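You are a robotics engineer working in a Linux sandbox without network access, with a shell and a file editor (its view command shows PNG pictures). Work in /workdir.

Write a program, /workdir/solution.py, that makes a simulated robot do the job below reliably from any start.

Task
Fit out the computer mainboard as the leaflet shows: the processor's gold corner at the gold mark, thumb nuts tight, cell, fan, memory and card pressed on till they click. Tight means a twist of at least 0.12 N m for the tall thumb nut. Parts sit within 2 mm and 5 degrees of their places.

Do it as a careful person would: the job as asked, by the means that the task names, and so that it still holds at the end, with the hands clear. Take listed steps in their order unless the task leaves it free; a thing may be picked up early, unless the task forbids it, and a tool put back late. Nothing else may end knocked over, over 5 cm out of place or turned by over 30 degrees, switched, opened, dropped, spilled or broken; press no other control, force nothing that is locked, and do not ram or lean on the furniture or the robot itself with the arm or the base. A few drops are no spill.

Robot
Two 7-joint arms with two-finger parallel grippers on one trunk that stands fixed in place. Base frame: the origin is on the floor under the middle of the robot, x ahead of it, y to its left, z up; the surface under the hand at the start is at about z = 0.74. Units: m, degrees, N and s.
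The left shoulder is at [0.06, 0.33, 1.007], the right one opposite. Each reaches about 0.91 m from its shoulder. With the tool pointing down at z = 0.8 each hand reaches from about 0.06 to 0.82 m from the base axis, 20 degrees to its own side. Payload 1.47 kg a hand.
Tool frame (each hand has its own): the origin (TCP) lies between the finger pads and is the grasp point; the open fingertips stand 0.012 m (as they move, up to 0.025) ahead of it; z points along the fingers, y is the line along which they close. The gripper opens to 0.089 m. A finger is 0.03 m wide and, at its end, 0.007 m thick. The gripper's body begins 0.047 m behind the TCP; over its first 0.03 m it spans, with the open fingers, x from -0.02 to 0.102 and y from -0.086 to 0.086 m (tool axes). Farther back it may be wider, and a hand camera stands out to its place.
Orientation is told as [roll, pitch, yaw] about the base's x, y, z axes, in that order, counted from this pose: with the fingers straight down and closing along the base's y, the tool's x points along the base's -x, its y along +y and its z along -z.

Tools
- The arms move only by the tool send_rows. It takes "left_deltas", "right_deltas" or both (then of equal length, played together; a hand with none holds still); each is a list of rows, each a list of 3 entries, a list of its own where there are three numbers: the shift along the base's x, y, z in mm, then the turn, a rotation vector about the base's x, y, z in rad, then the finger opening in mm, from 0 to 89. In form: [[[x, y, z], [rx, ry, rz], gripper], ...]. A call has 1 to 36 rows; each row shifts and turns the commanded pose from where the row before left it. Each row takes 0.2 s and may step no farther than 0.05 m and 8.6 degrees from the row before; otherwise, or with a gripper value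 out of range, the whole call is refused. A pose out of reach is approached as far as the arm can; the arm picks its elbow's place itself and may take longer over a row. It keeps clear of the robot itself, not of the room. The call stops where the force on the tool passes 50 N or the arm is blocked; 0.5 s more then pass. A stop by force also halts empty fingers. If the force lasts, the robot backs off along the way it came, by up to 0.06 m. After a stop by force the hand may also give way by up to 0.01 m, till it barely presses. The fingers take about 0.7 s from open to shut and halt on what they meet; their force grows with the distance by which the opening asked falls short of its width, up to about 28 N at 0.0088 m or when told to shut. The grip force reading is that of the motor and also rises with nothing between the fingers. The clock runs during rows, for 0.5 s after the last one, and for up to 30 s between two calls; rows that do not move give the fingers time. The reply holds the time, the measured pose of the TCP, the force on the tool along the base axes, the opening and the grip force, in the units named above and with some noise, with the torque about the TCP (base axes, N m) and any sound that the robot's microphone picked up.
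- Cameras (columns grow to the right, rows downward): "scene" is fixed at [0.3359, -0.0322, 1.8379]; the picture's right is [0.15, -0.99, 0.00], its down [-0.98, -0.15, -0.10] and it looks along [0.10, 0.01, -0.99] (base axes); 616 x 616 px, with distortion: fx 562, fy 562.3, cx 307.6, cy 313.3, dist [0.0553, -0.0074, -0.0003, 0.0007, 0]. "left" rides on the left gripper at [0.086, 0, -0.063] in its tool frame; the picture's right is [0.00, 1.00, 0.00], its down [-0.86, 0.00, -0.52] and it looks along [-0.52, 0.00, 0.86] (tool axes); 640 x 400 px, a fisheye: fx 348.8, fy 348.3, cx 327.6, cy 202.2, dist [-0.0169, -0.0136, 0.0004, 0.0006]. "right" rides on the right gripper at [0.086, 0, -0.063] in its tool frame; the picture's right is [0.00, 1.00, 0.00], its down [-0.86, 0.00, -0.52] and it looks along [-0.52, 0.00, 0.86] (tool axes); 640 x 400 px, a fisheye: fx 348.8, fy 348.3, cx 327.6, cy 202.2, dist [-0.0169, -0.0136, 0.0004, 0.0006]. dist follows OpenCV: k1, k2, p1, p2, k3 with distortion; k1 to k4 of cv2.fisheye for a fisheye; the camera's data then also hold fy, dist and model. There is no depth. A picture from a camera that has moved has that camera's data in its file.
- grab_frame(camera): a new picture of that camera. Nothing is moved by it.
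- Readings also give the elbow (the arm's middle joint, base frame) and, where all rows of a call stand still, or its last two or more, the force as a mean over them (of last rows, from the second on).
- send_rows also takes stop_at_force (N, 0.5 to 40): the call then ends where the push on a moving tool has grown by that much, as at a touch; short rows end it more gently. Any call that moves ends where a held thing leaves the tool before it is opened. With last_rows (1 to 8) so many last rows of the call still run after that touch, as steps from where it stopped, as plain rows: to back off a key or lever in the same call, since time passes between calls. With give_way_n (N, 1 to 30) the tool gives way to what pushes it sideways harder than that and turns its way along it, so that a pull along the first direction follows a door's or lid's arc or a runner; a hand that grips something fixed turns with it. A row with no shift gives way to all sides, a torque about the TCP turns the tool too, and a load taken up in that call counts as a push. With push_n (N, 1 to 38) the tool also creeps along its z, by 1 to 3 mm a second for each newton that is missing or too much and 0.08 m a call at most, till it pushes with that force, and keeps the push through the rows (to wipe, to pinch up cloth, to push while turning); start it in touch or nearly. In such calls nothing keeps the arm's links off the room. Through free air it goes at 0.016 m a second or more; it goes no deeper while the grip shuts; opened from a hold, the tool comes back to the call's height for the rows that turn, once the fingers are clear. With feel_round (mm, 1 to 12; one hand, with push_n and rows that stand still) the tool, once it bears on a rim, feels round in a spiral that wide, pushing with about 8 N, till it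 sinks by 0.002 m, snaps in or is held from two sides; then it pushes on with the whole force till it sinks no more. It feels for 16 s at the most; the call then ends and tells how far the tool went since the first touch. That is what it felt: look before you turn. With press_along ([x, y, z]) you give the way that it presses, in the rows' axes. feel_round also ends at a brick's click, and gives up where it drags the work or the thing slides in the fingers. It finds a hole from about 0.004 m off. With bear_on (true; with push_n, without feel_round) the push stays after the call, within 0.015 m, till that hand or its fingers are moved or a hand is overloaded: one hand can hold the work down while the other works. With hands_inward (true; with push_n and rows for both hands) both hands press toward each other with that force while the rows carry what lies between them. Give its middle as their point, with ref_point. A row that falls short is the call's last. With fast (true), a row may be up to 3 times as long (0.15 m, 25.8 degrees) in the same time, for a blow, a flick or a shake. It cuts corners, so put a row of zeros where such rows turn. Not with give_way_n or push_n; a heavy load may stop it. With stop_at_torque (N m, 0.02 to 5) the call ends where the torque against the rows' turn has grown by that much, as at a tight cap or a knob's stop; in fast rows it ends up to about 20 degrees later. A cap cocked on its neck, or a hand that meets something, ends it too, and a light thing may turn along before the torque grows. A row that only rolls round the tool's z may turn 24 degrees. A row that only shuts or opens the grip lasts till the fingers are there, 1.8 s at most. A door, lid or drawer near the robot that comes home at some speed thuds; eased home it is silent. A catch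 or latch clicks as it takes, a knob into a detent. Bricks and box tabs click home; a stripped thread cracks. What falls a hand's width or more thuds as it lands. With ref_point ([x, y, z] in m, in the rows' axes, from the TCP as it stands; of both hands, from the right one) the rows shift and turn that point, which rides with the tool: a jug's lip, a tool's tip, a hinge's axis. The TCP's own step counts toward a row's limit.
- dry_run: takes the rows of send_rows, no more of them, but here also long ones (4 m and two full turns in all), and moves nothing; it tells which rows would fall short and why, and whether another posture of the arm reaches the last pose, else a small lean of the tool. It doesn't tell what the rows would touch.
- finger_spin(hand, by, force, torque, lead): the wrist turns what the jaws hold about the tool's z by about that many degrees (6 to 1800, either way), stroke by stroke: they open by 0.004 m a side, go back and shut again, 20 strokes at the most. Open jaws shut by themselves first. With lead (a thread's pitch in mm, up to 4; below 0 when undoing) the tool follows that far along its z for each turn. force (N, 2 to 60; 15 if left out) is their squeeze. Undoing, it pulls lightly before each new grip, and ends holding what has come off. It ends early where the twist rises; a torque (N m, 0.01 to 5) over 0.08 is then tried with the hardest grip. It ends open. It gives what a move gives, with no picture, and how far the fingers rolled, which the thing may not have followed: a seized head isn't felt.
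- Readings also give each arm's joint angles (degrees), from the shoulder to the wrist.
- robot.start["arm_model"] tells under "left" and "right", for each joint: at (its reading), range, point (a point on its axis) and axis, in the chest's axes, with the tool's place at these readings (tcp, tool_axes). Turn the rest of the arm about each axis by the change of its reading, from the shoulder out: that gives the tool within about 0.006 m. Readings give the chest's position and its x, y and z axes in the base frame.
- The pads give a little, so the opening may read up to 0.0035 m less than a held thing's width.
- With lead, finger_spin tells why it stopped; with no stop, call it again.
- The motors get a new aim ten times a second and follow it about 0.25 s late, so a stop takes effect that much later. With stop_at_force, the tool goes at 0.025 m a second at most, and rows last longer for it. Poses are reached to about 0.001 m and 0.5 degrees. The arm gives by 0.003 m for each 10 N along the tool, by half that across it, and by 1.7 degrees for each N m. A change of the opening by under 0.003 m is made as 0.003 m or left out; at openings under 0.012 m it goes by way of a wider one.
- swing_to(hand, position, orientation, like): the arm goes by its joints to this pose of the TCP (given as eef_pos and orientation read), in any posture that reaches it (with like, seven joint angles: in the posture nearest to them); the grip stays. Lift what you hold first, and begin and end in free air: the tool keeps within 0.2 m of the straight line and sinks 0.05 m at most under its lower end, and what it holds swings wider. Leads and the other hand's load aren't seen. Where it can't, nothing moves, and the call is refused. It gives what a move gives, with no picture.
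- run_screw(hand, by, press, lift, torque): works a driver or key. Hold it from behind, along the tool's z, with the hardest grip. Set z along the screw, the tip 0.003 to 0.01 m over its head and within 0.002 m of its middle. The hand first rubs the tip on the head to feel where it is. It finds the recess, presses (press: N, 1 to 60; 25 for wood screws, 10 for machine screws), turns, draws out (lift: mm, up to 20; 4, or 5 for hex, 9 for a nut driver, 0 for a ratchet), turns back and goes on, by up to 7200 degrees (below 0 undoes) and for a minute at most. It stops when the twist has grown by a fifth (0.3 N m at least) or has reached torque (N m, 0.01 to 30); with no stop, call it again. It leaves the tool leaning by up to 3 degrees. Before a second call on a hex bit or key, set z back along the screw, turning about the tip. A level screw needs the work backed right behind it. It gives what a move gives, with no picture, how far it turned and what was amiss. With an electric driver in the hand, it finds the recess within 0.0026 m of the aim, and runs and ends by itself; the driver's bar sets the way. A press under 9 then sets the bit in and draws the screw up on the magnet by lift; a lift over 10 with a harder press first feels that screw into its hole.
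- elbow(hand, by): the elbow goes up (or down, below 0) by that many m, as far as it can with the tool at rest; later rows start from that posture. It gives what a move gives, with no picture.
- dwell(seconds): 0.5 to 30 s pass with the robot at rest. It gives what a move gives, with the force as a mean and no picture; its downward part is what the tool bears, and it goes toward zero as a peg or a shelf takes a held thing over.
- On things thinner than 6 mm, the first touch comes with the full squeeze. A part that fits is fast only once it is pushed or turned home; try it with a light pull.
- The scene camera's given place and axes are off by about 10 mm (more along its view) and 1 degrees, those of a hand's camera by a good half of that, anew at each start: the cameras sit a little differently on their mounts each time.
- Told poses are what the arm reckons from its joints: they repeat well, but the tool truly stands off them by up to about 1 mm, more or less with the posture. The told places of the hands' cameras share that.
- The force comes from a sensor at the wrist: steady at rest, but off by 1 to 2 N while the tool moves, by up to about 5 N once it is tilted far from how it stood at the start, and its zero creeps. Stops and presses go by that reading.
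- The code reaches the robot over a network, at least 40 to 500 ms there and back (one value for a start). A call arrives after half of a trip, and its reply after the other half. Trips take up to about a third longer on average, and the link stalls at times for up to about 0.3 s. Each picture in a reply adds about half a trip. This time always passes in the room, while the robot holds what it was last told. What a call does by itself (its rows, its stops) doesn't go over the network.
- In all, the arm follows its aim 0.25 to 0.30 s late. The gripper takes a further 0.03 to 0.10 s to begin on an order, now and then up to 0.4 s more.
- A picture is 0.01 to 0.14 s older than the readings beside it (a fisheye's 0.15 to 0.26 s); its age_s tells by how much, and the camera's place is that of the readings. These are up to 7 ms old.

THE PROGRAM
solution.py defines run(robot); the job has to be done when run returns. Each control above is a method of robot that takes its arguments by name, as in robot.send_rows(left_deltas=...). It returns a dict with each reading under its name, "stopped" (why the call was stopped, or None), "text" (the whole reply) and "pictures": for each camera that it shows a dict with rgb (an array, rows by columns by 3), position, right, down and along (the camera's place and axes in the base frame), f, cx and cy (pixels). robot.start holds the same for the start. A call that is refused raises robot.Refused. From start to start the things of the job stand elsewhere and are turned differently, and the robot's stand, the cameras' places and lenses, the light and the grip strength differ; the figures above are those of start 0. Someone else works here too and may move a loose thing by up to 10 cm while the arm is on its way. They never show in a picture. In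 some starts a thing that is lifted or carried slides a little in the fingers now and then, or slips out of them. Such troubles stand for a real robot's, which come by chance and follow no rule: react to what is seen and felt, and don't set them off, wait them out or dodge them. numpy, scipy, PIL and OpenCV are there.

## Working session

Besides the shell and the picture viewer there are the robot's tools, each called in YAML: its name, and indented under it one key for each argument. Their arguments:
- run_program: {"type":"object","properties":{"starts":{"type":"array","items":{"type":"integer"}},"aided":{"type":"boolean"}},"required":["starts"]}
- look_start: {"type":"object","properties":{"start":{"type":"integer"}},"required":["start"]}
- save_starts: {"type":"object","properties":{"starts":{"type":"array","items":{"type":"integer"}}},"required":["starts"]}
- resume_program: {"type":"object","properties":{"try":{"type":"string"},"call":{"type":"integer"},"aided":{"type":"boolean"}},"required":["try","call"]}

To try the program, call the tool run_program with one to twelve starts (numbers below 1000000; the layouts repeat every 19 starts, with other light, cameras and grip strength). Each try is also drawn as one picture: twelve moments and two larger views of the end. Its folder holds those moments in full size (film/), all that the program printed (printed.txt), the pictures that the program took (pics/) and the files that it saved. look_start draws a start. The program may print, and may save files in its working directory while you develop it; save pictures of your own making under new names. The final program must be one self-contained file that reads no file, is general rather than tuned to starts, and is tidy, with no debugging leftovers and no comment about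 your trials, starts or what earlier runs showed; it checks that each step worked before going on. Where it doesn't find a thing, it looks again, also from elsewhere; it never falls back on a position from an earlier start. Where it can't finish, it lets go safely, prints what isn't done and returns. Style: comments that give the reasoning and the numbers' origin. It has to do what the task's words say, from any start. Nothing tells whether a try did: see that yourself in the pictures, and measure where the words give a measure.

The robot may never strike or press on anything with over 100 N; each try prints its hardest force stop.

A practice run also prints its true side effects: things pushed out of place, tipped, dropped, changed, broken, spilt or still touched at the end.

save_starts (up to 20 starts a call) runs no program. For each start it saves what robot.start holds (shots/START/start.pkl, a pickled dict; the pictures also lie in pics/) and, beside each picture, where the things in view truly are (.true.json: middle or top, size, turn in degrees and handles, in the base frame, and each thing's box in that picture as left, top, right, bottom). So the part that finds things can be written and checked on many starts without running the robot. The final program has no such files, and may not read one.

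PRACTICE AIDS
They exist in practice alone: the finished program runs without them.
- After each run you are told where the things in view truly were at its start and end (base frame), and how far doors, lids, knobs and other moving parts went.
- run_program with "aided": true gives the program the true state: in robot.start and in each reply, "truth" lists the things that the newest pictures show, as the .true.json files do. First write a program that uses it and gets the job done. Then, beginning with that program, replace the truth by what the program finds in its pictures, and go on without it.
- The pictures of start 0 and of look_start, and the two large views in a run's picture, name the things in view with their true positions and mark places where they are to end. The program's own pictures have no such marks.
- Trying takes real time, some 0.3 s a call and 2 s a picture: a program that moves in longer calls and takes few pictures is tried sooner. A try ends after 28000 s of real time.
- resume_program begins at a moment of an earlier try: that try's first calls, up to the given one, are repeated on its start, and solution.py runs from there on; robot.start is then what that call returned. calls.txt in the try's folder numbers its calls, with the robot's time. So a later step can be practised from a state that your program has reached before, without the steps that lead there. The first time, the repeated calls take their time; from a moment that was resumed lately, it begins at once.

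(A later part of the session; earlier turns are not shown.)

```bash
cd /workdir; ls; wc -l src/*; cat src/10_geometry.py src/20_vision.py
```

```text
__pycache__
all.sh
ba.py
ba_left.pkl
base.py
cal0.pkl
cal5.pkl
cal6.pkl
data.py
dev.py
exp.py
g1.py
g2.py
g3.py
g4.py
geo.py
k1.py
k10.py
k2.py
k3.py
k4.py
k5.py
k6.py
k7.py
k8.py
k9.py
kin.py
lg
main.py
mont.py
pics
rec.py
runs
shots
solution.py
src
start0
t1.py
t10.py
t2.py
t3.py
t4.py
t5.py
t6.py
t7.py
t8.py
t9.py
v
v_left.pkl
xr.npy
  114 src/10_geometry.py
  282 src/20_vision.py
  126 src/30_models.py
  143 src/40_arm.py
   69 src/45_calibrate.py
  146 src/50_search.py
  880 total
import functools
import itertools

import cv2
import numpy as np
from numpy.linalg import inv, norm
from scipy.optimize import least_squares
from scipy.spatial.transform import Rotation

# ---------------------------------------------------------------------------
# Poses: 4 x 4 matrices, in mm; angles in degrees
# ---------------------------------------------------------------------------

UP = np.array([0.0, 0.0, 1.0])


def shift(x=0.0, y=0.0, z=0.0):
    pose = np.eye(4)
    pose[:3, 3] = x, y, z
    return pose


def turn(x=0.0, y=0.0, z=0.0):
    """The turn with this rotation vector."""
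    pose = np.eye(4)
    pose[:3, :3] = cv2.Rodrigues(np.radians([x, y, z], dtype=float))[0]
    return pose


def step(six):
    return shift(*six[:3]) @ turn(*six[3:6])


def apply(pose, points):
    return np.asarray(points, float) @ pose[:3, :3].T + pose[:3, 3]


def place_of(pose):
    return pose[:3, 3].copy()


def yaw_of(pose):
    return np.degrees(np.arctan2(pose[1, 0], pose[0, 0]))


def tilt_of(pose):
    """How far the pose's z stands from the vertical."""
    return np.degrees(np.arccos(np.clip(pose[2, 2], -1, 1)))


def turn_between(a, b):
    """The rotation vector (rad, base axes) that takes the axes of a to those of b."""
    return Rotation.from_matrix(b[:3, :3] @ a[:3, :3].T).as_rotvec()


def apart(a, b):
    """The distance and the angle between two poses."""
    return norm(a[:3, 3] - b[:3, 3]), np.degrees(norm(turn_between(a, b)))


def wrapped(angle, period=360):
    return (angle + period / 2) % period - period / 2


def unit(vectors):
    vectors = np.asarray(vectors, float)
    return vectors / np.maximum(norm(vectors, axis=-1, keepdims=True), 1e-9)


def box(x0, x1, y0, y1, z0, z1):
    return np.array([[x0, y0, z0], [x1, y1, z1]], float)


def disc(radius, z0, z1):
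    """Three boxes that make up a cylinder, to within 4 % of its radius."""
    return [box(-a, a, -b, b, z0, z1) for a, b in radius * np.array([(0.96, 0.4), (0.73, 0.73), (0.4, 0.96)])]


def hidden(points, eye, boxes):
    """Which points have one of the boxes between them and the eye (all in the boxes' frame)."""
    if not len(boxes):
        return np.zeros(len(points), bool)
    ray = eye - points
    ray[np.abs(ray) < 1e-6] = 1e-6
    cuts = (np.asarray(boxes)[:, :, None] - points) / ray
    enters, leaves = cuts.min(1).max(-1), cuts.max(1).min(-1)
    return ((enters < leaves) & (leaves > 0) & (enters < 1)).any(0)


def solids(pose, boxes):
    """Boxes at a pose (or at many) as rows of their middle, their three axes and their half sizes."""
    boxes, pose = np.asarray(boxes, float), np.asarray(pose)[..., None, :, :]
    axes = np.swapaxes(pose[..., :3, :3], -1, -2)
    middle = pose[..., :3, 3] + np.einsum('...k,...kj->...j', boxes.mean(1), axes)
    parts = middle, axes[..., 0, :], axes[..., 1, :], axes[..., 2, :], (boxes[:, 1] - boxes[:, 0]) / 2
    return np.stack(np.broadcast_arrays(*parts), -2)


def gaps(a, b, far=40.0):
    """The room between each solid of a and each of b: the widest gap along any of their 15
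    separating axes. It is negative where they overlap, and is not worked out beyond far."""
    shape, a = a.shape[:-2], a.reshape(-1, 5, 3)
    between = b[:, 0] - a[:, None, 0]
    outside = np.abs(np.einsum('abj,bkj->abk', between, b[:, 1:4])) - b[:, 4]
    near = np.nonzero(outside.max(-1) < far + norm(a[:, None, 4], axis=-1))
    a, b = a[near[0]], b[near[1]]
    crossed = np.cross(a[:, 1:4, None], b[:, None, 1:4]).reshape(-1, 9, 3)
    axes = np.concatenate([a[:, 1:4], b[:, 1:4], unit(crossed + 1e-6)], 1)
    widths = sum(np.abs(axes @ (s[:, 1:4] * s[:, 4, :, None]).transpose(0, 2, 1)).sum(-1) for s in (a, b))
    room = np.full(between.shape[:2], far)
    room[near] = np.minimum((np.abs(np.einsum('nkj,nj->nk', axes, between[near])) - widths).max(1, initial=-np.inf), far)
    return room.reshape(*shape, -1)


# ---------------------------------------------------------------------------
# Seeing: edge models, fitted to the pictures of the hand cameras
# ---------------------------------------------------------------------------

# How the inside of an outline differs from what lies round it, as weights of red, green
# and blue. The hues sum to zero, so shade and shadow don't count. ANY takes every change.
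LIGHT, DARK = unit([1, 1, 1]), unit([-1, -1, -1])
GREEN, GOLD = unit([-1, 1, 0]), unit([1, 0, -1])
BLUE, RED = unit([-1, 0, 1]), unit([2, -1, -1])
ANY = np.zeros(3)


def rect(x0, x1, y0, y1):
    return [(x0, y0), (x1, y0), (x1, y1), (x0, y1)]


def square(x, y, half):
    return rect(x - half, x + half, y - half, y + half)


def circle(x, y, radius, sides=24):
    angles = np.arange(sides) * 2 * np.pi / sides
    return np.c_[np.cos(angles), np.sin(angles)] * radius * 1.004 + (x, y)


class Shape:
    """A thing as short pieces of edge, and as boxes that hide edges and stand in the way."""

    def __init__(self, *boxes):
        self.boxes = list(boxes)
        # A piece: place, direction, outward direction, its two faces' normals, contrast.
        self.pieces = np.zeros((0, 6, 3))

    def edge(self, a, b, outward, face, other_face, contrast, spacing):
        a, b = np.asarray(a, float), np.asarray(b, float)
        count = max(1, round(norm(b - a) / spacing))
        pieces = np.tile(np.array([a, unit(b - a), unit(outward), face, other_face, contrast]), (count, 1, 1))
        pieces[:, 0] += (np.arange(count)[:, None] + 0.5) / count * (b - a)
        self.pieces = np.concatenate([self.pieces, pieces])
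        return self

    def patch(self, outline, z, contrast, spacing=2.0):
        """A flat mark that faces +z. Outlines run anticlockwise."""
        for a, b in zip(outline, np.roll(outline, -1, 0)):
            side = unit([b[1] - a[1], a[0] - b[0], 0])
            self.edge([*a, z], [*b, z], side, UP, np.zeros(3), contrast, spacing)
        return self

    def prism(self, outline, z0, z1, contrast, spacing=2.0):
        """A body of one colour; only its silhouette is looked for."""
        following = np.roll(outline, -1, 0)
        sides = [unit([b[1] - a[1], a[0] - b[0], 0]) for a, b in zip(outline, following)]
        for a, b, side, before in zip(outline, following, sides, np.roll(sides, 1, 0)):
            self.edge([*a, z1], [*b, z1], side + UP, UP, side, contrast, spacing)
            self.edge([*a, z0], [*b, z0], side - UP, -UP, side, contrast, spacing)
            if z1 - z0 > 2 * spacing:
                self.edge([*a, z0], [*a, z1], side + before, before, side, contrast, spacing)
        return self

    def add(self, other, pose):
        """Takes in another shape, put at this pose."""
        pieces = other.pieces.copy()
        pieces[:, :5] = pieces[:, :5] @ pose[:3, :3].T
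        pieces[:, 0] += pose[:3, 3]
        self.pieces = np.concatenate([self.pieces, pieces])
        for corners in other.boxes:
            corners = apply(pose, list(itertools.product(*corners.T)))
            self.boxes.append(np.array([corners.min(0), corners.max(0)]))
        return self

    def seen_from(self, eye):
        """The pieces that show as an outline: one of their faces is turned to the eye, one not."""
        to_eye = unit(eye - self.pieces[:, 0])
        facing = np.einsum('nkj,nj->nk', self.pieces[:, 3:5], to_eye) > 0
        pieces = self.pieces[facing[:, 0] != facing[:, 1]]
        # The boxes are shrunk a little so that they don't hide their own edges.
        shrunk = [b + np.minimum(0.7, (b[1] - b[0]) / 2.5) * [[1], [-1]] for b in self.boxes]
        return pieces[~hidden(pieces[:, 0], eye, shrunk)]


def tip_z(opening):
    """How far the fingertips stand ahead of the TCP. They swing on 55 mm links, which gives
    the stated 12 mm when open and 25 mm at the most."""
    return np.sqrt(55.0 ** 2 - (opening / 2 - 8.9) ** 2) - 30.04


class View:
    """A picture of a hand camera, with the tool's pose and the opening at that moment."""

    def __init__(self, picture, tool, opening, camera):
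        self.tool, self.opening, self.camera = tool, opening, camera
        self.raw = picture['rgb']
        self.focus = np.array([picture['f'], picture.get('fy', picture['f'])])
        self.centre = np.array([picture['cx'], picture['cy']])
        self.dist = np.asarray(picture['dist'], float)[:4]
        self.size = np.array(self.raw.shape[1::-1])
        tip, half = tip_z(opening), opening / 2
        finger = [box(-17, 17, half - 1.5, half + 11, -30, tip + 1.5), box(-20, 20, half - 5, half + 30, -60, tip - 36)]
        self.fingers = finger + [b[::-1] * [-1, -1, 1] * 1.0 for b in finger]

    @property
    def pose(self):
        return self.tool @ self.camera.mount

    def pixels(self, points):
        """Points in the camera's frame to pixels (the fisheye model of OpenCV)."""
        off_axis = np.hypot(points[..., 0], points[..., 1])
        angle = np.minimum(np.arctan2(off_axis, points[..., 2]), 1.4)
        bent = angle * np.polyval([*self.dist[::-1], 1], angle ** 2)
        return points[..., :2] * (bent / np.maximum(off_axis, 1e-9))[..., None] * self.focus + self.centre

    def shows(self, points, margin=4, fingers=True):
        """Which points (camera frame) lie in the picture and not behind a finger."""
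        pixels = self.pixels(points)
        # The lens leaves the picture's corners black, from a radius of about 1.03 f on.
        inside = ((pixels > margin) & (pixels < self.size - 1 - margin)).all(-1)
        inside &= norm((pixels - self.centre) / self.focus, axis=-1) < 1.0
        if fingers:
            mount = self.camera.mount
            inside &= ~hidden(apply(mount, points), place_of(mount), self.fingers)
        return inside

    def sample(self, pixels, blur=0.7):
        picture = smoothed(self, blur, tuple(self.camera.balance))
        return cv2.remap(picture, pixels.astype(np.float32), None, cv2.INTER_LINEAR, None, cv2.BORDER_REPLICATE)

    def colours(self, points):
        """The colours at those of the points (base frame) that the picture shows."""
        points = apply(inv(self.pose), points)
        points = points[self.shows(points)]
        return self.sample(self.pixels(points)[None])[0] if len(points) else np.zeros((0, 3))

    def plan(self, grid):
        """The picture laid onto a grid of points (base frame), and where it shows them."""
        points = apply(inv(self.pose), grid)
        return self.sample(self.pixels(points)), self.shows(points.reshape(-1, 3)).reshape(grid.shape[:2])

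    def outline(self, shape, relative):
        """The visible pieces of a shape at this pose in the camera's frame: the pieces, their
        pixels, and their outward normals in the picture."""
        return self.trace(shape.seen_from(place_of(inv(relative))), relative)

    def trace(self, pieces, relative):
        pieces = pieces[self.shows(apply(relative, pieces[:, 0]))]
        here, ahead, outside = (self.pixels(apply(relative, pieces[:, 0] + 0.2 * d))
                                for d in (0, pieces[:, 1], pieces[:, 2]))
        normal = unit(ahead - here)[:, ::-1] * [1, -1]
        normal *= np.sign(np.sum(normal * (outside - here), 1))[:, None]
        return pieces, here, normal

    def edges_near(self, pieces, pixels, normal, reach):
        """For each piece the offset (px, along its normal) and the strength of the best edge."""
        offsets = np.arange(-reach - 2, reach + 3)
        line = pixels[:, None] + offsets[:, None] * normal[:, None]
        across = normal[:, None, ::-1] * [1, -1]
        profile = sum(self.sample(line + k * across) for k in (-1, 0, 1)) / 3
        strength = contrast_of(profile[:, :-2], profile[:, 2:], pieces[:, None, 5], relative=False)
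        level = profile.mean((1, 2))[:, None] + 40
        before, middle, after = strength[:, :-2], strength[:, 1:-1], strength[:, 2:]
        peak = (middle >= before) & (middle > after)
        # Among clear edges the nearest wins; a faint one must be much nearer.
        merit = peak * np.clip(middle / level, 0, 0.3) ** 0.5 * np.exp(-0.5 * (offsets[2:-2] / (0.7 * reach)) ** 2)
        # Bright metal has highlights just inside its outline, so of its edges the outermost wins.
        farther_out = np.maximum.accumulate((middle * peak)[:, ::-1], 1)[:, ::-1]
        farther_out = np.c_[farther_out[:, 1:], np.zeros(len(pieces))] * ~pieces[:, 5].any(-1)[:, None]
        merit /= 1 + np.clip(farther_out / level / CLEAR_EDGE, 0, 1.5) ** 2 * OUTER
        best = np.arange(len(pieces)), merit.argmax(1)
        curve = np.minimum(before[best] - 2 * middle[best] + after[best], -1e-6)
        fine = np.clip(0.5 * (before[best] - after[best]) / curve, -0.5, 0.5)
        return offsets[2:-2][best[1]] + fine, (middle * peak / level)[best]


@functools.lru_cache(maxsize=8)
def smoothed(view, blur, balance):
    return cv2.GaussianBlur(view.raw * np.float32(balance), (0, 0), blur)


def contrast_of(inside, outside, weights, relative=True):
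    change = inside - outside
    contrast = np.where(weights.any(-1), np.einsum('...j,...j', change, weights),
                        0.8 * np.sqrt(np.einsum('...j,...j', change, change)))
    return contrast / (np.einsum('...j->...', inside + outside) / 6 + 40) if relative else contrast


OUTER = 0.5
CLEAR_EDGE = 0.06  # relative contrast over 2 px; grain and the mats' shading stay under half of it


def adjust(sightings, spread, reaches=(8, 5, 3, 2)):
    """Finds the unknowns that lay model edges best on picture edges.

    A sighting is (view, shape, relative), where relative(unknowns) is the shape's pose in the
    camera's frame. The unknowns start at zero and are expected within their spread.
    Returns them, and for each sighting the count of visible pieces and of those that match.
    """
    spread = np.asarray(spread, float)
    x = np.zeros(len(spread))
    free = np.flatnonzero(spread)
    for reach in reaches:
        found = []
        for view, shape, relative in sightings:
            pieces, pixels, normal = view.outline(shape, relative(x))
            if len(pieces):
                offset, strength = view.edges_near(pieces, pixels, normal, reach)
                found.append((view, relative, pieces[:, 0], pixels + offset[:, None] * normal, normal, strength))
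        if not found:
            return x, np.zeros((len(sightings), 2))

        def misses(x):
            return np.concatenate([np.sum((view.pixels(apply(relative(x), points)) - edge) * normal, 1)
                                   for view, relative, points, edge, normal, _ in found])

        strength = np.concatenate([f[5] for f in found])
        trust = np.clip(strength / CLEAR_EDGE - 0.5, 0, 1)
        miss = misses(x)
        slopes = np.stack([(misses(x + 0.01 * np.eye(len(x))[i]) - miss) / 0.01 for i in free], 1)
        # Neighbouring pieces err together, so each counts as if good to about 2 px.
        prior, change = 4 / spread[free] ** 2, np.zeros(len(free))
        for scale in np.geomspace(reach, 0.2 * reach + 0.1, 6):
            weight = trust / (1 + ((miss + slopes @ change) / scale) ** 2) ** 1.5
            change = np.linalg.solve(slopes.T @ (slopes * weight[:, None]) + np.diag(prior),
                                     -slopes.T @ (weight * miss) - prior * x[free])
        x[free] += change
    return x, np.array([matches(view, shape, relative(x)) for view, shape, relative in sightings])


def matches(view, shape, relative):
    """The count of the shape's visible pieces, and of those with a clear edge within a pixel."""
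    pieces, pixels, normal = view.outline(shape, relative)
    if not len(pieces):
        return 0, 0
    offset, strength = view.edges_near(pieces, pixels, normal, 2)
    return len(pieces), np.sum(np.clip(strength / CLEAR_EDGE - 0.5, 0, 1) * np.clip(2 - 1.4 * np.abs(offset), 0, 1))


def share(counts):
    """The share of matching pieces; a handful of them proves nothing."""
    visible, matching = np.sum(counts, 0)
    return matching / max(visible, 25)


def refine(shape, views, pose, spread, reaches=(8, 5, 3, 2)):
    """The best pose near this one, and its share of matching edges. The spread (three shifts,
    three turns) counts along the base's axes, round the pose's origin."""
    origin = shift(*place_of(pose))
    axes = inv(origin) @ pose
    sightings = [(view, shape, lambda x, before=inv(view.pose) @ origin: before @ step(x) @ axes) for view in views]
    x, counts = adjust(sightings, spread, reaches)
    return origin @ step(x) @ axes, share(counts)


def sweep(shape, view, pose, offsets, slack):
    """How well the shape's outline fits (1 at best) at this pose moved by each of the level
    offsets. An edge may be off by about the slack (mm)."""
    to_camera = inv(view.pose)
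    whole = shape.seen_from(apply(inv(pose), place_of(view.pose)))
    whole = whole[np.linspace(0, len(whole) - 1, min(len(whole), 80)).astype(int)]
    pieces, pixels, normal = view.trace(whole, to_camera @ pose)
    if len(pieces) < 8:
        return np.zeros(len(offsets))
    # Over a few centimetres the pixels follow the offsets in proportion.
    points = apply(to_camera @ pose, pieces[:, 0])
    slopes = np.array([view.pixels(points + to_camera[:3, k]) - pixels for k in (0, 1)])
    moved = pixels + np.tensordot(offsets, slopes, 1)
    reach = max(1.3, slack * np.median(norm(slopes, axis=-1)))
    blur = max(0.7, round(reach) / 2)
    core, inside, outside, beyond = (view.sample(moved + k * reach * normal, blur) for k in (-2, -1, 1, 2.5))
    fit = contrast_of(inside, outside, pieces[:, 5]) / (2 * CLEAR_EDGE)
    # Bright metal mirrors the ground along its flanks, so its core counts too. And as an edge of
    # any colour is found all over clutter, it needs plain ground beyond it.
    plain = ~pieces[:, 5].any(-1)
    core, clutter = (contrast_of(c[:, plain], outside[:, plain], ANY) / (2 * CLEAR_EDGE) for c in (core, beyond))
    fit[:, plain] = np.clip(np.maximum(core, fit[:, plain]) - clutter + 0.2, 0, 1)
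    return np.clip(fit, -0.5, 1).sum(1) / max(len(pieces), 0.7 * len(whole))


def lattice(x0, x1, y0, y1, pitch):
    return np.stack(np.meshgrid(np.arange(x0, x1 + 1e-6, pitch), np.arange(y0, y1 + 1e-6, pitch), indexing='ij'), -1)


def at_height(places, z):
    return np.concatenate([places, np.broadcast_to(z, places.shape[:-1])[..., None]], -1)
```

```bash
cd /workdir; cat src/30_models.py src/40_arm.py
```

```text
# ---------------------------------------------------------------------------
# The things, as measured in calibrated close-ups
# ---------------------------------------------------------------------------

TABLE_Z = 740.0
TRAY = 16.4  # from the table to the board's green top, whose middle is the board's origin
SOCKET = np.array([-18.0, 32.0])
STUDS = [SOCKET + (x, y) for y in (37.5, -37.5) for x in (37.5, -37.5)]
STUD_TOP = 26.0
HOLDER = np.array([-58.0, -42.0])
MEMORY_SLOTS = (54.0, 73.0)
CARD_SLOT = -78.0


def board_shape():
    shape = Shape(box(-106, 106, -106, 106, -TRAY, 0), box(-95, -78, -12, 85, 0, 27), box(83, 94, -31, 23, 0, 12),
                  box(-20, 14, -52, -28, 0, 8), box(-72, -64, 6, 59, 0, 7), box(-47, 9, 79, 87, 0, 5),
                  box(-71, 25, -82, -74, 0, 7), *(box(x - 3.6, x + 3.6, -50, 95, 0, 6.2) for x in MEMORY_SLOTS),
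                  *(box(x - 2.5, x + 2.5, y - 2.5, y + 2.5, 0, STUD_TOP) for x, y in STUDS))
    shape.prism(square(0, 0, 94.8), -1.6, 0, GREEN, 6)
    shape.patch([(-49.2, 0.8), (-37.5, 0.8), (-49.2, 12.5)], 0, GOLD, 1.5)
    shape.patch(square(*SOCKET, 17.7), 3.1, GOLD, 2.5).patch(square(*SOCKET, 5.5), 3.1, -GOLD)
    shape.prism(circle(*HOLDER, 12.1), 0, 2.9, -GREEN).patch(rect(-63.2, -52.8, -44.2, -39.8), 1, LIGHT, 1.5)
    for x, y in [(-68, 10 + 9 * k) for k in range(6)] + [(36, -60), (44, -68), (36, -76)]:
        shape.patch(circle(x, y, 3.15, 12), 6.5, LIGHT)
    for chip in square(62, -77, 7), rect(74, 81, -80, -72), rect(22, 32, -44, -36), square(-79.5, -55.5, 4.5):
        shape.prism(chip, 0, 0.8, -GREEN)
    shape.patch(rect(83.3, 93.6, -30.5, 22.5), 11.8, LIGHT, 3)
    for x in MEMORY_SLOTS:
        shape.patch(rect(x - 3.75, x + 3.75, 90.7, 95.1), 9.6, LIGHT, 1.5)
    shape.patch(rect(-70.7, -66.4, -81.8, -74.2), 9.6, LIGHT, 1.5)
    shape.prism(rect(-66.4, 24.9, -81.7, -74.3), 0, 6.7, BLUE, 4).prism(rect(-20.2, 14.1, -51.7, -28.3), 0, 8, BLUE, 3)
    return shape


BOARD = board_shape()


# Each part has its origin in the middle of its foot, and the board's axes when it is fitted.


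def processor_shape():
    shape = Shape(box(-18.75, 18.75, -18.75, 18.75, 0, 1.3), box(-15, 15, -15, 15, 0, 4.4))
    shape.prism(square(0, 0, 18.75), 0, 1.3, GREEN).patch(square(0, 0, 15.1), 4.4, LIGHT)
    shape.patch([(-14, -14), (-6, -14), (-14, -6)], 4.4, GOLD, 1)
    return shape.patch([(-18.8, -18.8), (-9, -18.8), (-18.8, -9)], 1.3, GOLD, 1.5)


def cell_shape():
    return Shape(*disc(10, 0, 3.2)).patch(circle(0, 0, 10.1), 3.2, ANY)


def spacer_shape():
    shape = Shape(*disc(6, 0, 12))
    return shape.patch(circle(0, 0, 6.05, 16), 12, ANY).patch(circle(0, 0, 2.7, 16), 12, DARK).prism(circle(0, 0, 6, 16), 0, 12, ANY, 3)


def sink_shape():
    shape = Shape(box(-28, 28, -28, 28, 0, 33.6)).prism(rect(-27.6, 27.6, -28, 28), 6.3, 33.6, ANY, 4)
    for x in (-13.75, 0, 13.75):  # three of the 21 fins, to tell which way they run
        shape.patch(rect(x - 0.7, x + 0.7, -14, 14), 33.6, LIGHT, 4)
    corner = Shape(box(31, 44, 31, 44, 4.6, 6.3), box(26, 35, 26, 35, 4.6, 6.3), box(20.3, 23.7, 20.3, 23.7, 33, 39))
    corner.patch(circle(37.5, 37.5, 2.95, 12), 6.3, ANY).patch(circle(37.5, 37.5, 7, 16), 6.3, ANY)
    corner.prism(circle(22, 22, 1.7, 8), 33.6, 37.5, RED, 1.2)
    for quarter in range(4):
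        shape.add(corner, turn(z=90 * quarter))
    return shape


def fan_shape():
    outline = [p[:2] for k in range(4) for p in apply(turn(z=90 * k), [(27.9, 24, 0), (26.7, 26.7, 0), (24, 27.9, 0)])]
    shape = Shape(box(-28, 28, -28, 28, 0, 15)).prism(outline, 0, 15, DARK, 3).patch(circle(0, 0, 8.1), 14.1, BLUE)
    for x, y in square(0, 0, 22):
        shape.patch(circle(x, y, 2.3, 8), 15, DARK)
    return shape


def nut_shape():
    shape = Shape(*disc(4.9, 0, 33), *disc(8.85, 33, 45))
    return shape.prism(circle(0, 0, 4.9, 16), 0, 33, ANY).prism(circle(0, 0, 8.85), 33, 45, ANY)


def stick_shape():
    shape = Shape(box(-3.4, 3.4, -63.5, 63.5, 7.7, 33.5), box(-0.7, 0.7, -66.5, 66.5, 0, 12))
    shape.prism(rect(-3.4, 3.4, -63.5, 51.6), 7.7, 33.3, RED, 4).prism(rect(-3.5, 3.5, 51.6, 63.6), 7.7, 33.5, LIGHT)
    label = Shape().patch(rect(-30.7, 30.7, 13.4, 28.1), 3.4, -RED, 3)
    return shape.add(label, turn(z=90) @ turn(x=90)).add(label, turn(z=-90) @ turn(x=90))


def card_shape():
    """Drawn as it lies on its back, with the gold edge on y = 0, and then stood up."""
    bodies = box(-9.6, 26.2, -48.2, -20.3, 0, 8.5), box(-55.7, -37.9, -39.2, -22.1, 0, 13.1), box(-57.3, -55.8, -62, -10, -1.3, 15.4)
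    flat = Shape(box(-56, 42.1, -52.4, -10, -0.8, 0.8), box(-42.1, 42.1, -10, 0, -0.8, 0.8), *bodies)
    flat.prism([(-56, -52.4), (42.1, -52.4), (42.1, 0), (-42.1, 0), (-42.1, -10), (-56, -10)], -0.8, 0.8, BLUE, 3)
    flat.prism(rect(-9.6, 26.2, -48.2, -20.3), 0.8, 8.5, -BLUE, 3).prism(rect(-29.7, -18.1, -26, -16.4), 0.8, 2.4, -BLUE)
    flat.patch(rect(-55.7, -37.9, -39.2, -22.1), 13.1, LIGHT).patch(rect(-57.3, -55.8, -62, -10), 15.4, LIGHT, 3)
    flat.patch(rect(-27.4, 40.8, -4, -1.1), 0.8, GOLD, 3)
    return Shape().add(flat, turn(x=-90))

MAT = unit(DARK - GOLD)  # darker and greyer than the table


def peg_mat_shape():
    shape = Shape(box(-100, 100, -105, 105, 0, 4), box(43, 67, -80, -56, 4, 11), box(-36, -24, -74, -62, 4, 11))
    shape.prism(rect(-100, 100, -105, 105), 0, 4, MAT, 8)
    for x, (y, top) in itertools.product((-72, -24, 24, 72), ((0, 12), (68, 17))):
        shape.add(Shape(box(-2, 2, -2, 2, 4, top)).prism(circle(0, 0, 2, 8), 4, top, DARK, 1.5), shift(x, y))
    return shape


def clip_mat_shape():
    """It looks the same from both ends, so its clips are put at both."""
    clips = [box(x - 5, x + 5, -15, 15, 4, 12) for x in (-74, -31, 31, 74)]
    return Shape(box(-95, 95, -80, 80, 0, 4), *clips).prism(rect(-95, 95, -80, 80), 0, 4, MAT, 8)


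# The leaflet is an A3 sheet that leans back by 30 degrees. Its origin is the middle of its
# foot, its x runs up the sheet, and the box takes in the stand behind it.
LEAFLET_LEAN = turn(y=-60)


def leaflet_shape():
    shape = Shape(box(0, 300, -211, 211, -130, 0))
    for a, b, outward in [((0, 210), (0, -210), (-1, 0)), ((0, 210), (150, 210), (0, 1)), ((0, -210), (150, -210), (0, -1))]:
        shape.edge([*a, 0], [*b, 0], [*outward, 0], UP, np.zeros(3), unit(LIGHT - GOLD), 10)
    return shape


# ---------------------------------------------------------------------------
# The arms
# ---------------------------------------------------------------------------

FINGERS_DOWN = np.diag([-1.0, 1.0, -1.0, 1.0])
# The stated place of a hand camera; its axes are the picture's right, down and along.
STATED_MOUNT = shift(86.3, 0, -63) @ turn(y=-31.15) @ turn(z=90)
WIDE_OPEN = 88.0


def hand(yaw, lean=0.0):
    """Tool axes with the fingers down and the camera towards this bearing. A lean turns the
    tool about the line along which it closes, and raises the camera's side."""
    return turn(z=yaw + 180) @ FINGERS_DOWN @ turn(y=lean)


class Chain:
    """An arm's kinematics, for many postures at once."""

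    def __init__(self, start, name):
        model = start['arm_model'][name]
        chest = shift(*np.multiply(start['chest position'], 1000))
        chest[:3, :3] = np.transpose(start['chest axes'])
        self.zero, self.range = np.array(model['at']), np.array(model['range'])
        self.points = apply(chest, np.multiply(model['point'], 1000))
        self.axes = unit(model['axis'] @ chest[:3, :3].T)
        tool = shift(*np.multiply(model['tcp'], 1000))
        tool[:3, :3] = Rotation.from_matrix(np.transpose(model['tool_axes'])).as_matrix()
        self.tool = chest @ tool
        self.shoulder = self.points[1]

    def forward(self, joints):
        """The tool's poses, and the joints' points and axes."""
        turns = np.radians(joints - self.zero)[..., None] * self.axes
        turns = Rotation.from_rotvec(turns.reshape(-1, 3)).as_matrix().reshape(-1, 7, 3, 3)
        links = np.tile(np.eye(4), (len(joints), 7, 1, 1))
        links[..., :3, :3] = turns
        links[..., :3, 3] = self.points - np.einsum('njab,jb->nja', turns, self.points)
        for j in range(1, 7):
            links[:, j] = links[:, j - 1] @ links[:, j]
        points = np.einsum('njab,jb->nja', links[..., :3, :3], self.points) + links[..., :3, 3]
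        return links[:, 6] @ self.tool, points, np.einsum('njab,jb->nja', links[..., :3, :3], self.axes)

    def solve(self, poses):
        """Joint angles for these poses, with the elbow straight above the line from shoulder to
        wrist, where it is clear of the room. NaN where a pose is out of reach."""
        poses = np.asarray(poses).reshape(-1, 4, 4)
        out = poses[:, :3, 3] - 250 * poses[:, :3, 2] - self.shoulder
        joints = np.tile([0.0, 20, 0, 90, 0, 70, 0], (len(poses), 1))
        joints[:, 0] = np.degrees(np.arctan2(out[:, 1], out[:, 0])) * self.axes[0, 2]
        moving = [0, 1, 3, 4, 5]
        for _ in range(25):
            # The last joint only rolls the tool, so first the TCP and the tool's z are met.
            tools, points, axes = self.forward(joints)
            miss = np.c_[poses[:, :3, 3] - tools[:, :3, 3], 300 * (poses[:, :3, 2] - tools[:, :3, 2])]
            if np.abs(miss).max() < 0.05:
                break
            slopes = np.concatenate([np.cross(axes, tools[:, None, :3, 3] - points),
                                     300 * np.cross(axes, tools[:, None, :3, 2])], -1)[:, moving]
            change = np.linalg.solve(slopes @ slopes.transpose(0, 2, 1) + 100 * np.eye(5), slopes @ miss[..., None])[..., 0]
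            joints[:, moving] += np.degrees(change / np.maximum(1, np.abs(change).max(1, keepdims=True) / 0.4))
        x, wanted = tools[:, :3, 0], poses[:, :3, 0]
        joints[:, 6] = np.degrees(np.arctan2(np.sum(np.cross(x, wanted) * axes[:, 6], 1), np.sum(x * wanted, 1)))
        inside = ((joints > self.range[:, 0] + 4) & (joints < self.range[:, 1] - 4)).all(1)
        joints[~inside | (norm(miss, axis=1) > 0.5)] = np.nan
        return joints


class Camera:
    def __init__(self):
        self.mount = STATED_MOUNT
        self.balance = np.ones(3, np.float32)


class Arm:
    """One arm with its hand camera and its latest readings."""

    def __init__(self, robot, name):
        self.robot, self.name = robot, name
        self.chain, self.camera = Chain(robot.start, name), Camera()
        self.read(robot.start)
        self.jaws = min(self.opening, WIDE_OPEN)  # the opening that was last asked for

    def read(self, reply):
        def reading(key):
            return np.array(reply[f'{self.name}_{key}'], float)

        self.pose = shift(*1000 * reading('eef_pos'))
        self.pose[:3, :3] = Rotation.from_euler('xyz', reading('orientation'), degrees=True).as_matrix()
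        self.pose = self.pose @ FINGERS_DOWN
        self.opening, self.joints = 1000 * reading('opening'), reading('joint angles')
        self.force, self.torque = reading('ft_force'), reading('wrist_torque')
        return reply

    def view(self, picture):
        # The camera's axes are told to more digits than the tool's angles.
        axes = np.transpose([picture[key] for key in ('right', 'down', 'along')])
        tool = self.pose.copy()
        tool[:3, :3] = Rotation.from_matrix(axes).as_matrix() @ STATED_MOUNT[:3, :3].T
        return View(picture, tool, self.opening, self.camera)

    def look(self):
        return self.view(self.robot.grab_frame(camera=self.name)['pictures'][self.name])

    def rows(self, start, end, pace=40.0):
        """The rows of a straight move, with this many mm in each."""
        travel, rotation = place_of(end) - place_of(start), turn_between(start, end)
        count = int(np.ceil(max(norm(travel) / pace, np.degrees(norm(rotation)) / 8, 1e-3)))
        return [[(travel / count).tolist(), (rotation / count).tolist(), self.jaws]] * count

    def still(self, count=1):
        return [[[0, 0, 0], [0, 0, 0], self.jaws]] * count

    def send(self, rows, **options):
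        for first in range(0, len(rows), 36):
            reply = self.read(self.robot.send_rows(**{f'{self.name}_deltas': rows[first:first + 36]}, **options))
            if reply['stopped']:
                break
        return reply

    def move(self, *way, pace=40.0, **options):
        """Goes through these poses. Counting from the measured pose takes out the arm's sag."""
        rows = [row for a, b in zip((self.pose, *way), way) for row in self.rows(a, b, pace)]
        return self.send(rows + self.still(2), **options)

    def settle(self, pose, within=0.25):
        for _ in range(3):
            distance, angle = apart(self.pose, pose)
            if distance < within and angle < within:
                break
            self.move(pose)

    def set_jaws(self, opening):
        self.jaws = float(np.clip(opening, 0, WIDE_OPEN))
        return self.send(self.still(3))

    def swing(self, pose):
        joints = self.chain.solve(pose)[0]
        angles = Rotation.from_matrix((pose @ FINGERS_DOWN)[:3, :3]).as_euler('xyz', degrees=True)
        return self.read(self.robot.swing_to(hand=self.name, position=(place_of(pose) / 1000).tolist(),
                                             orientation=angles.tolist(), like=joints.tolist()))
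```

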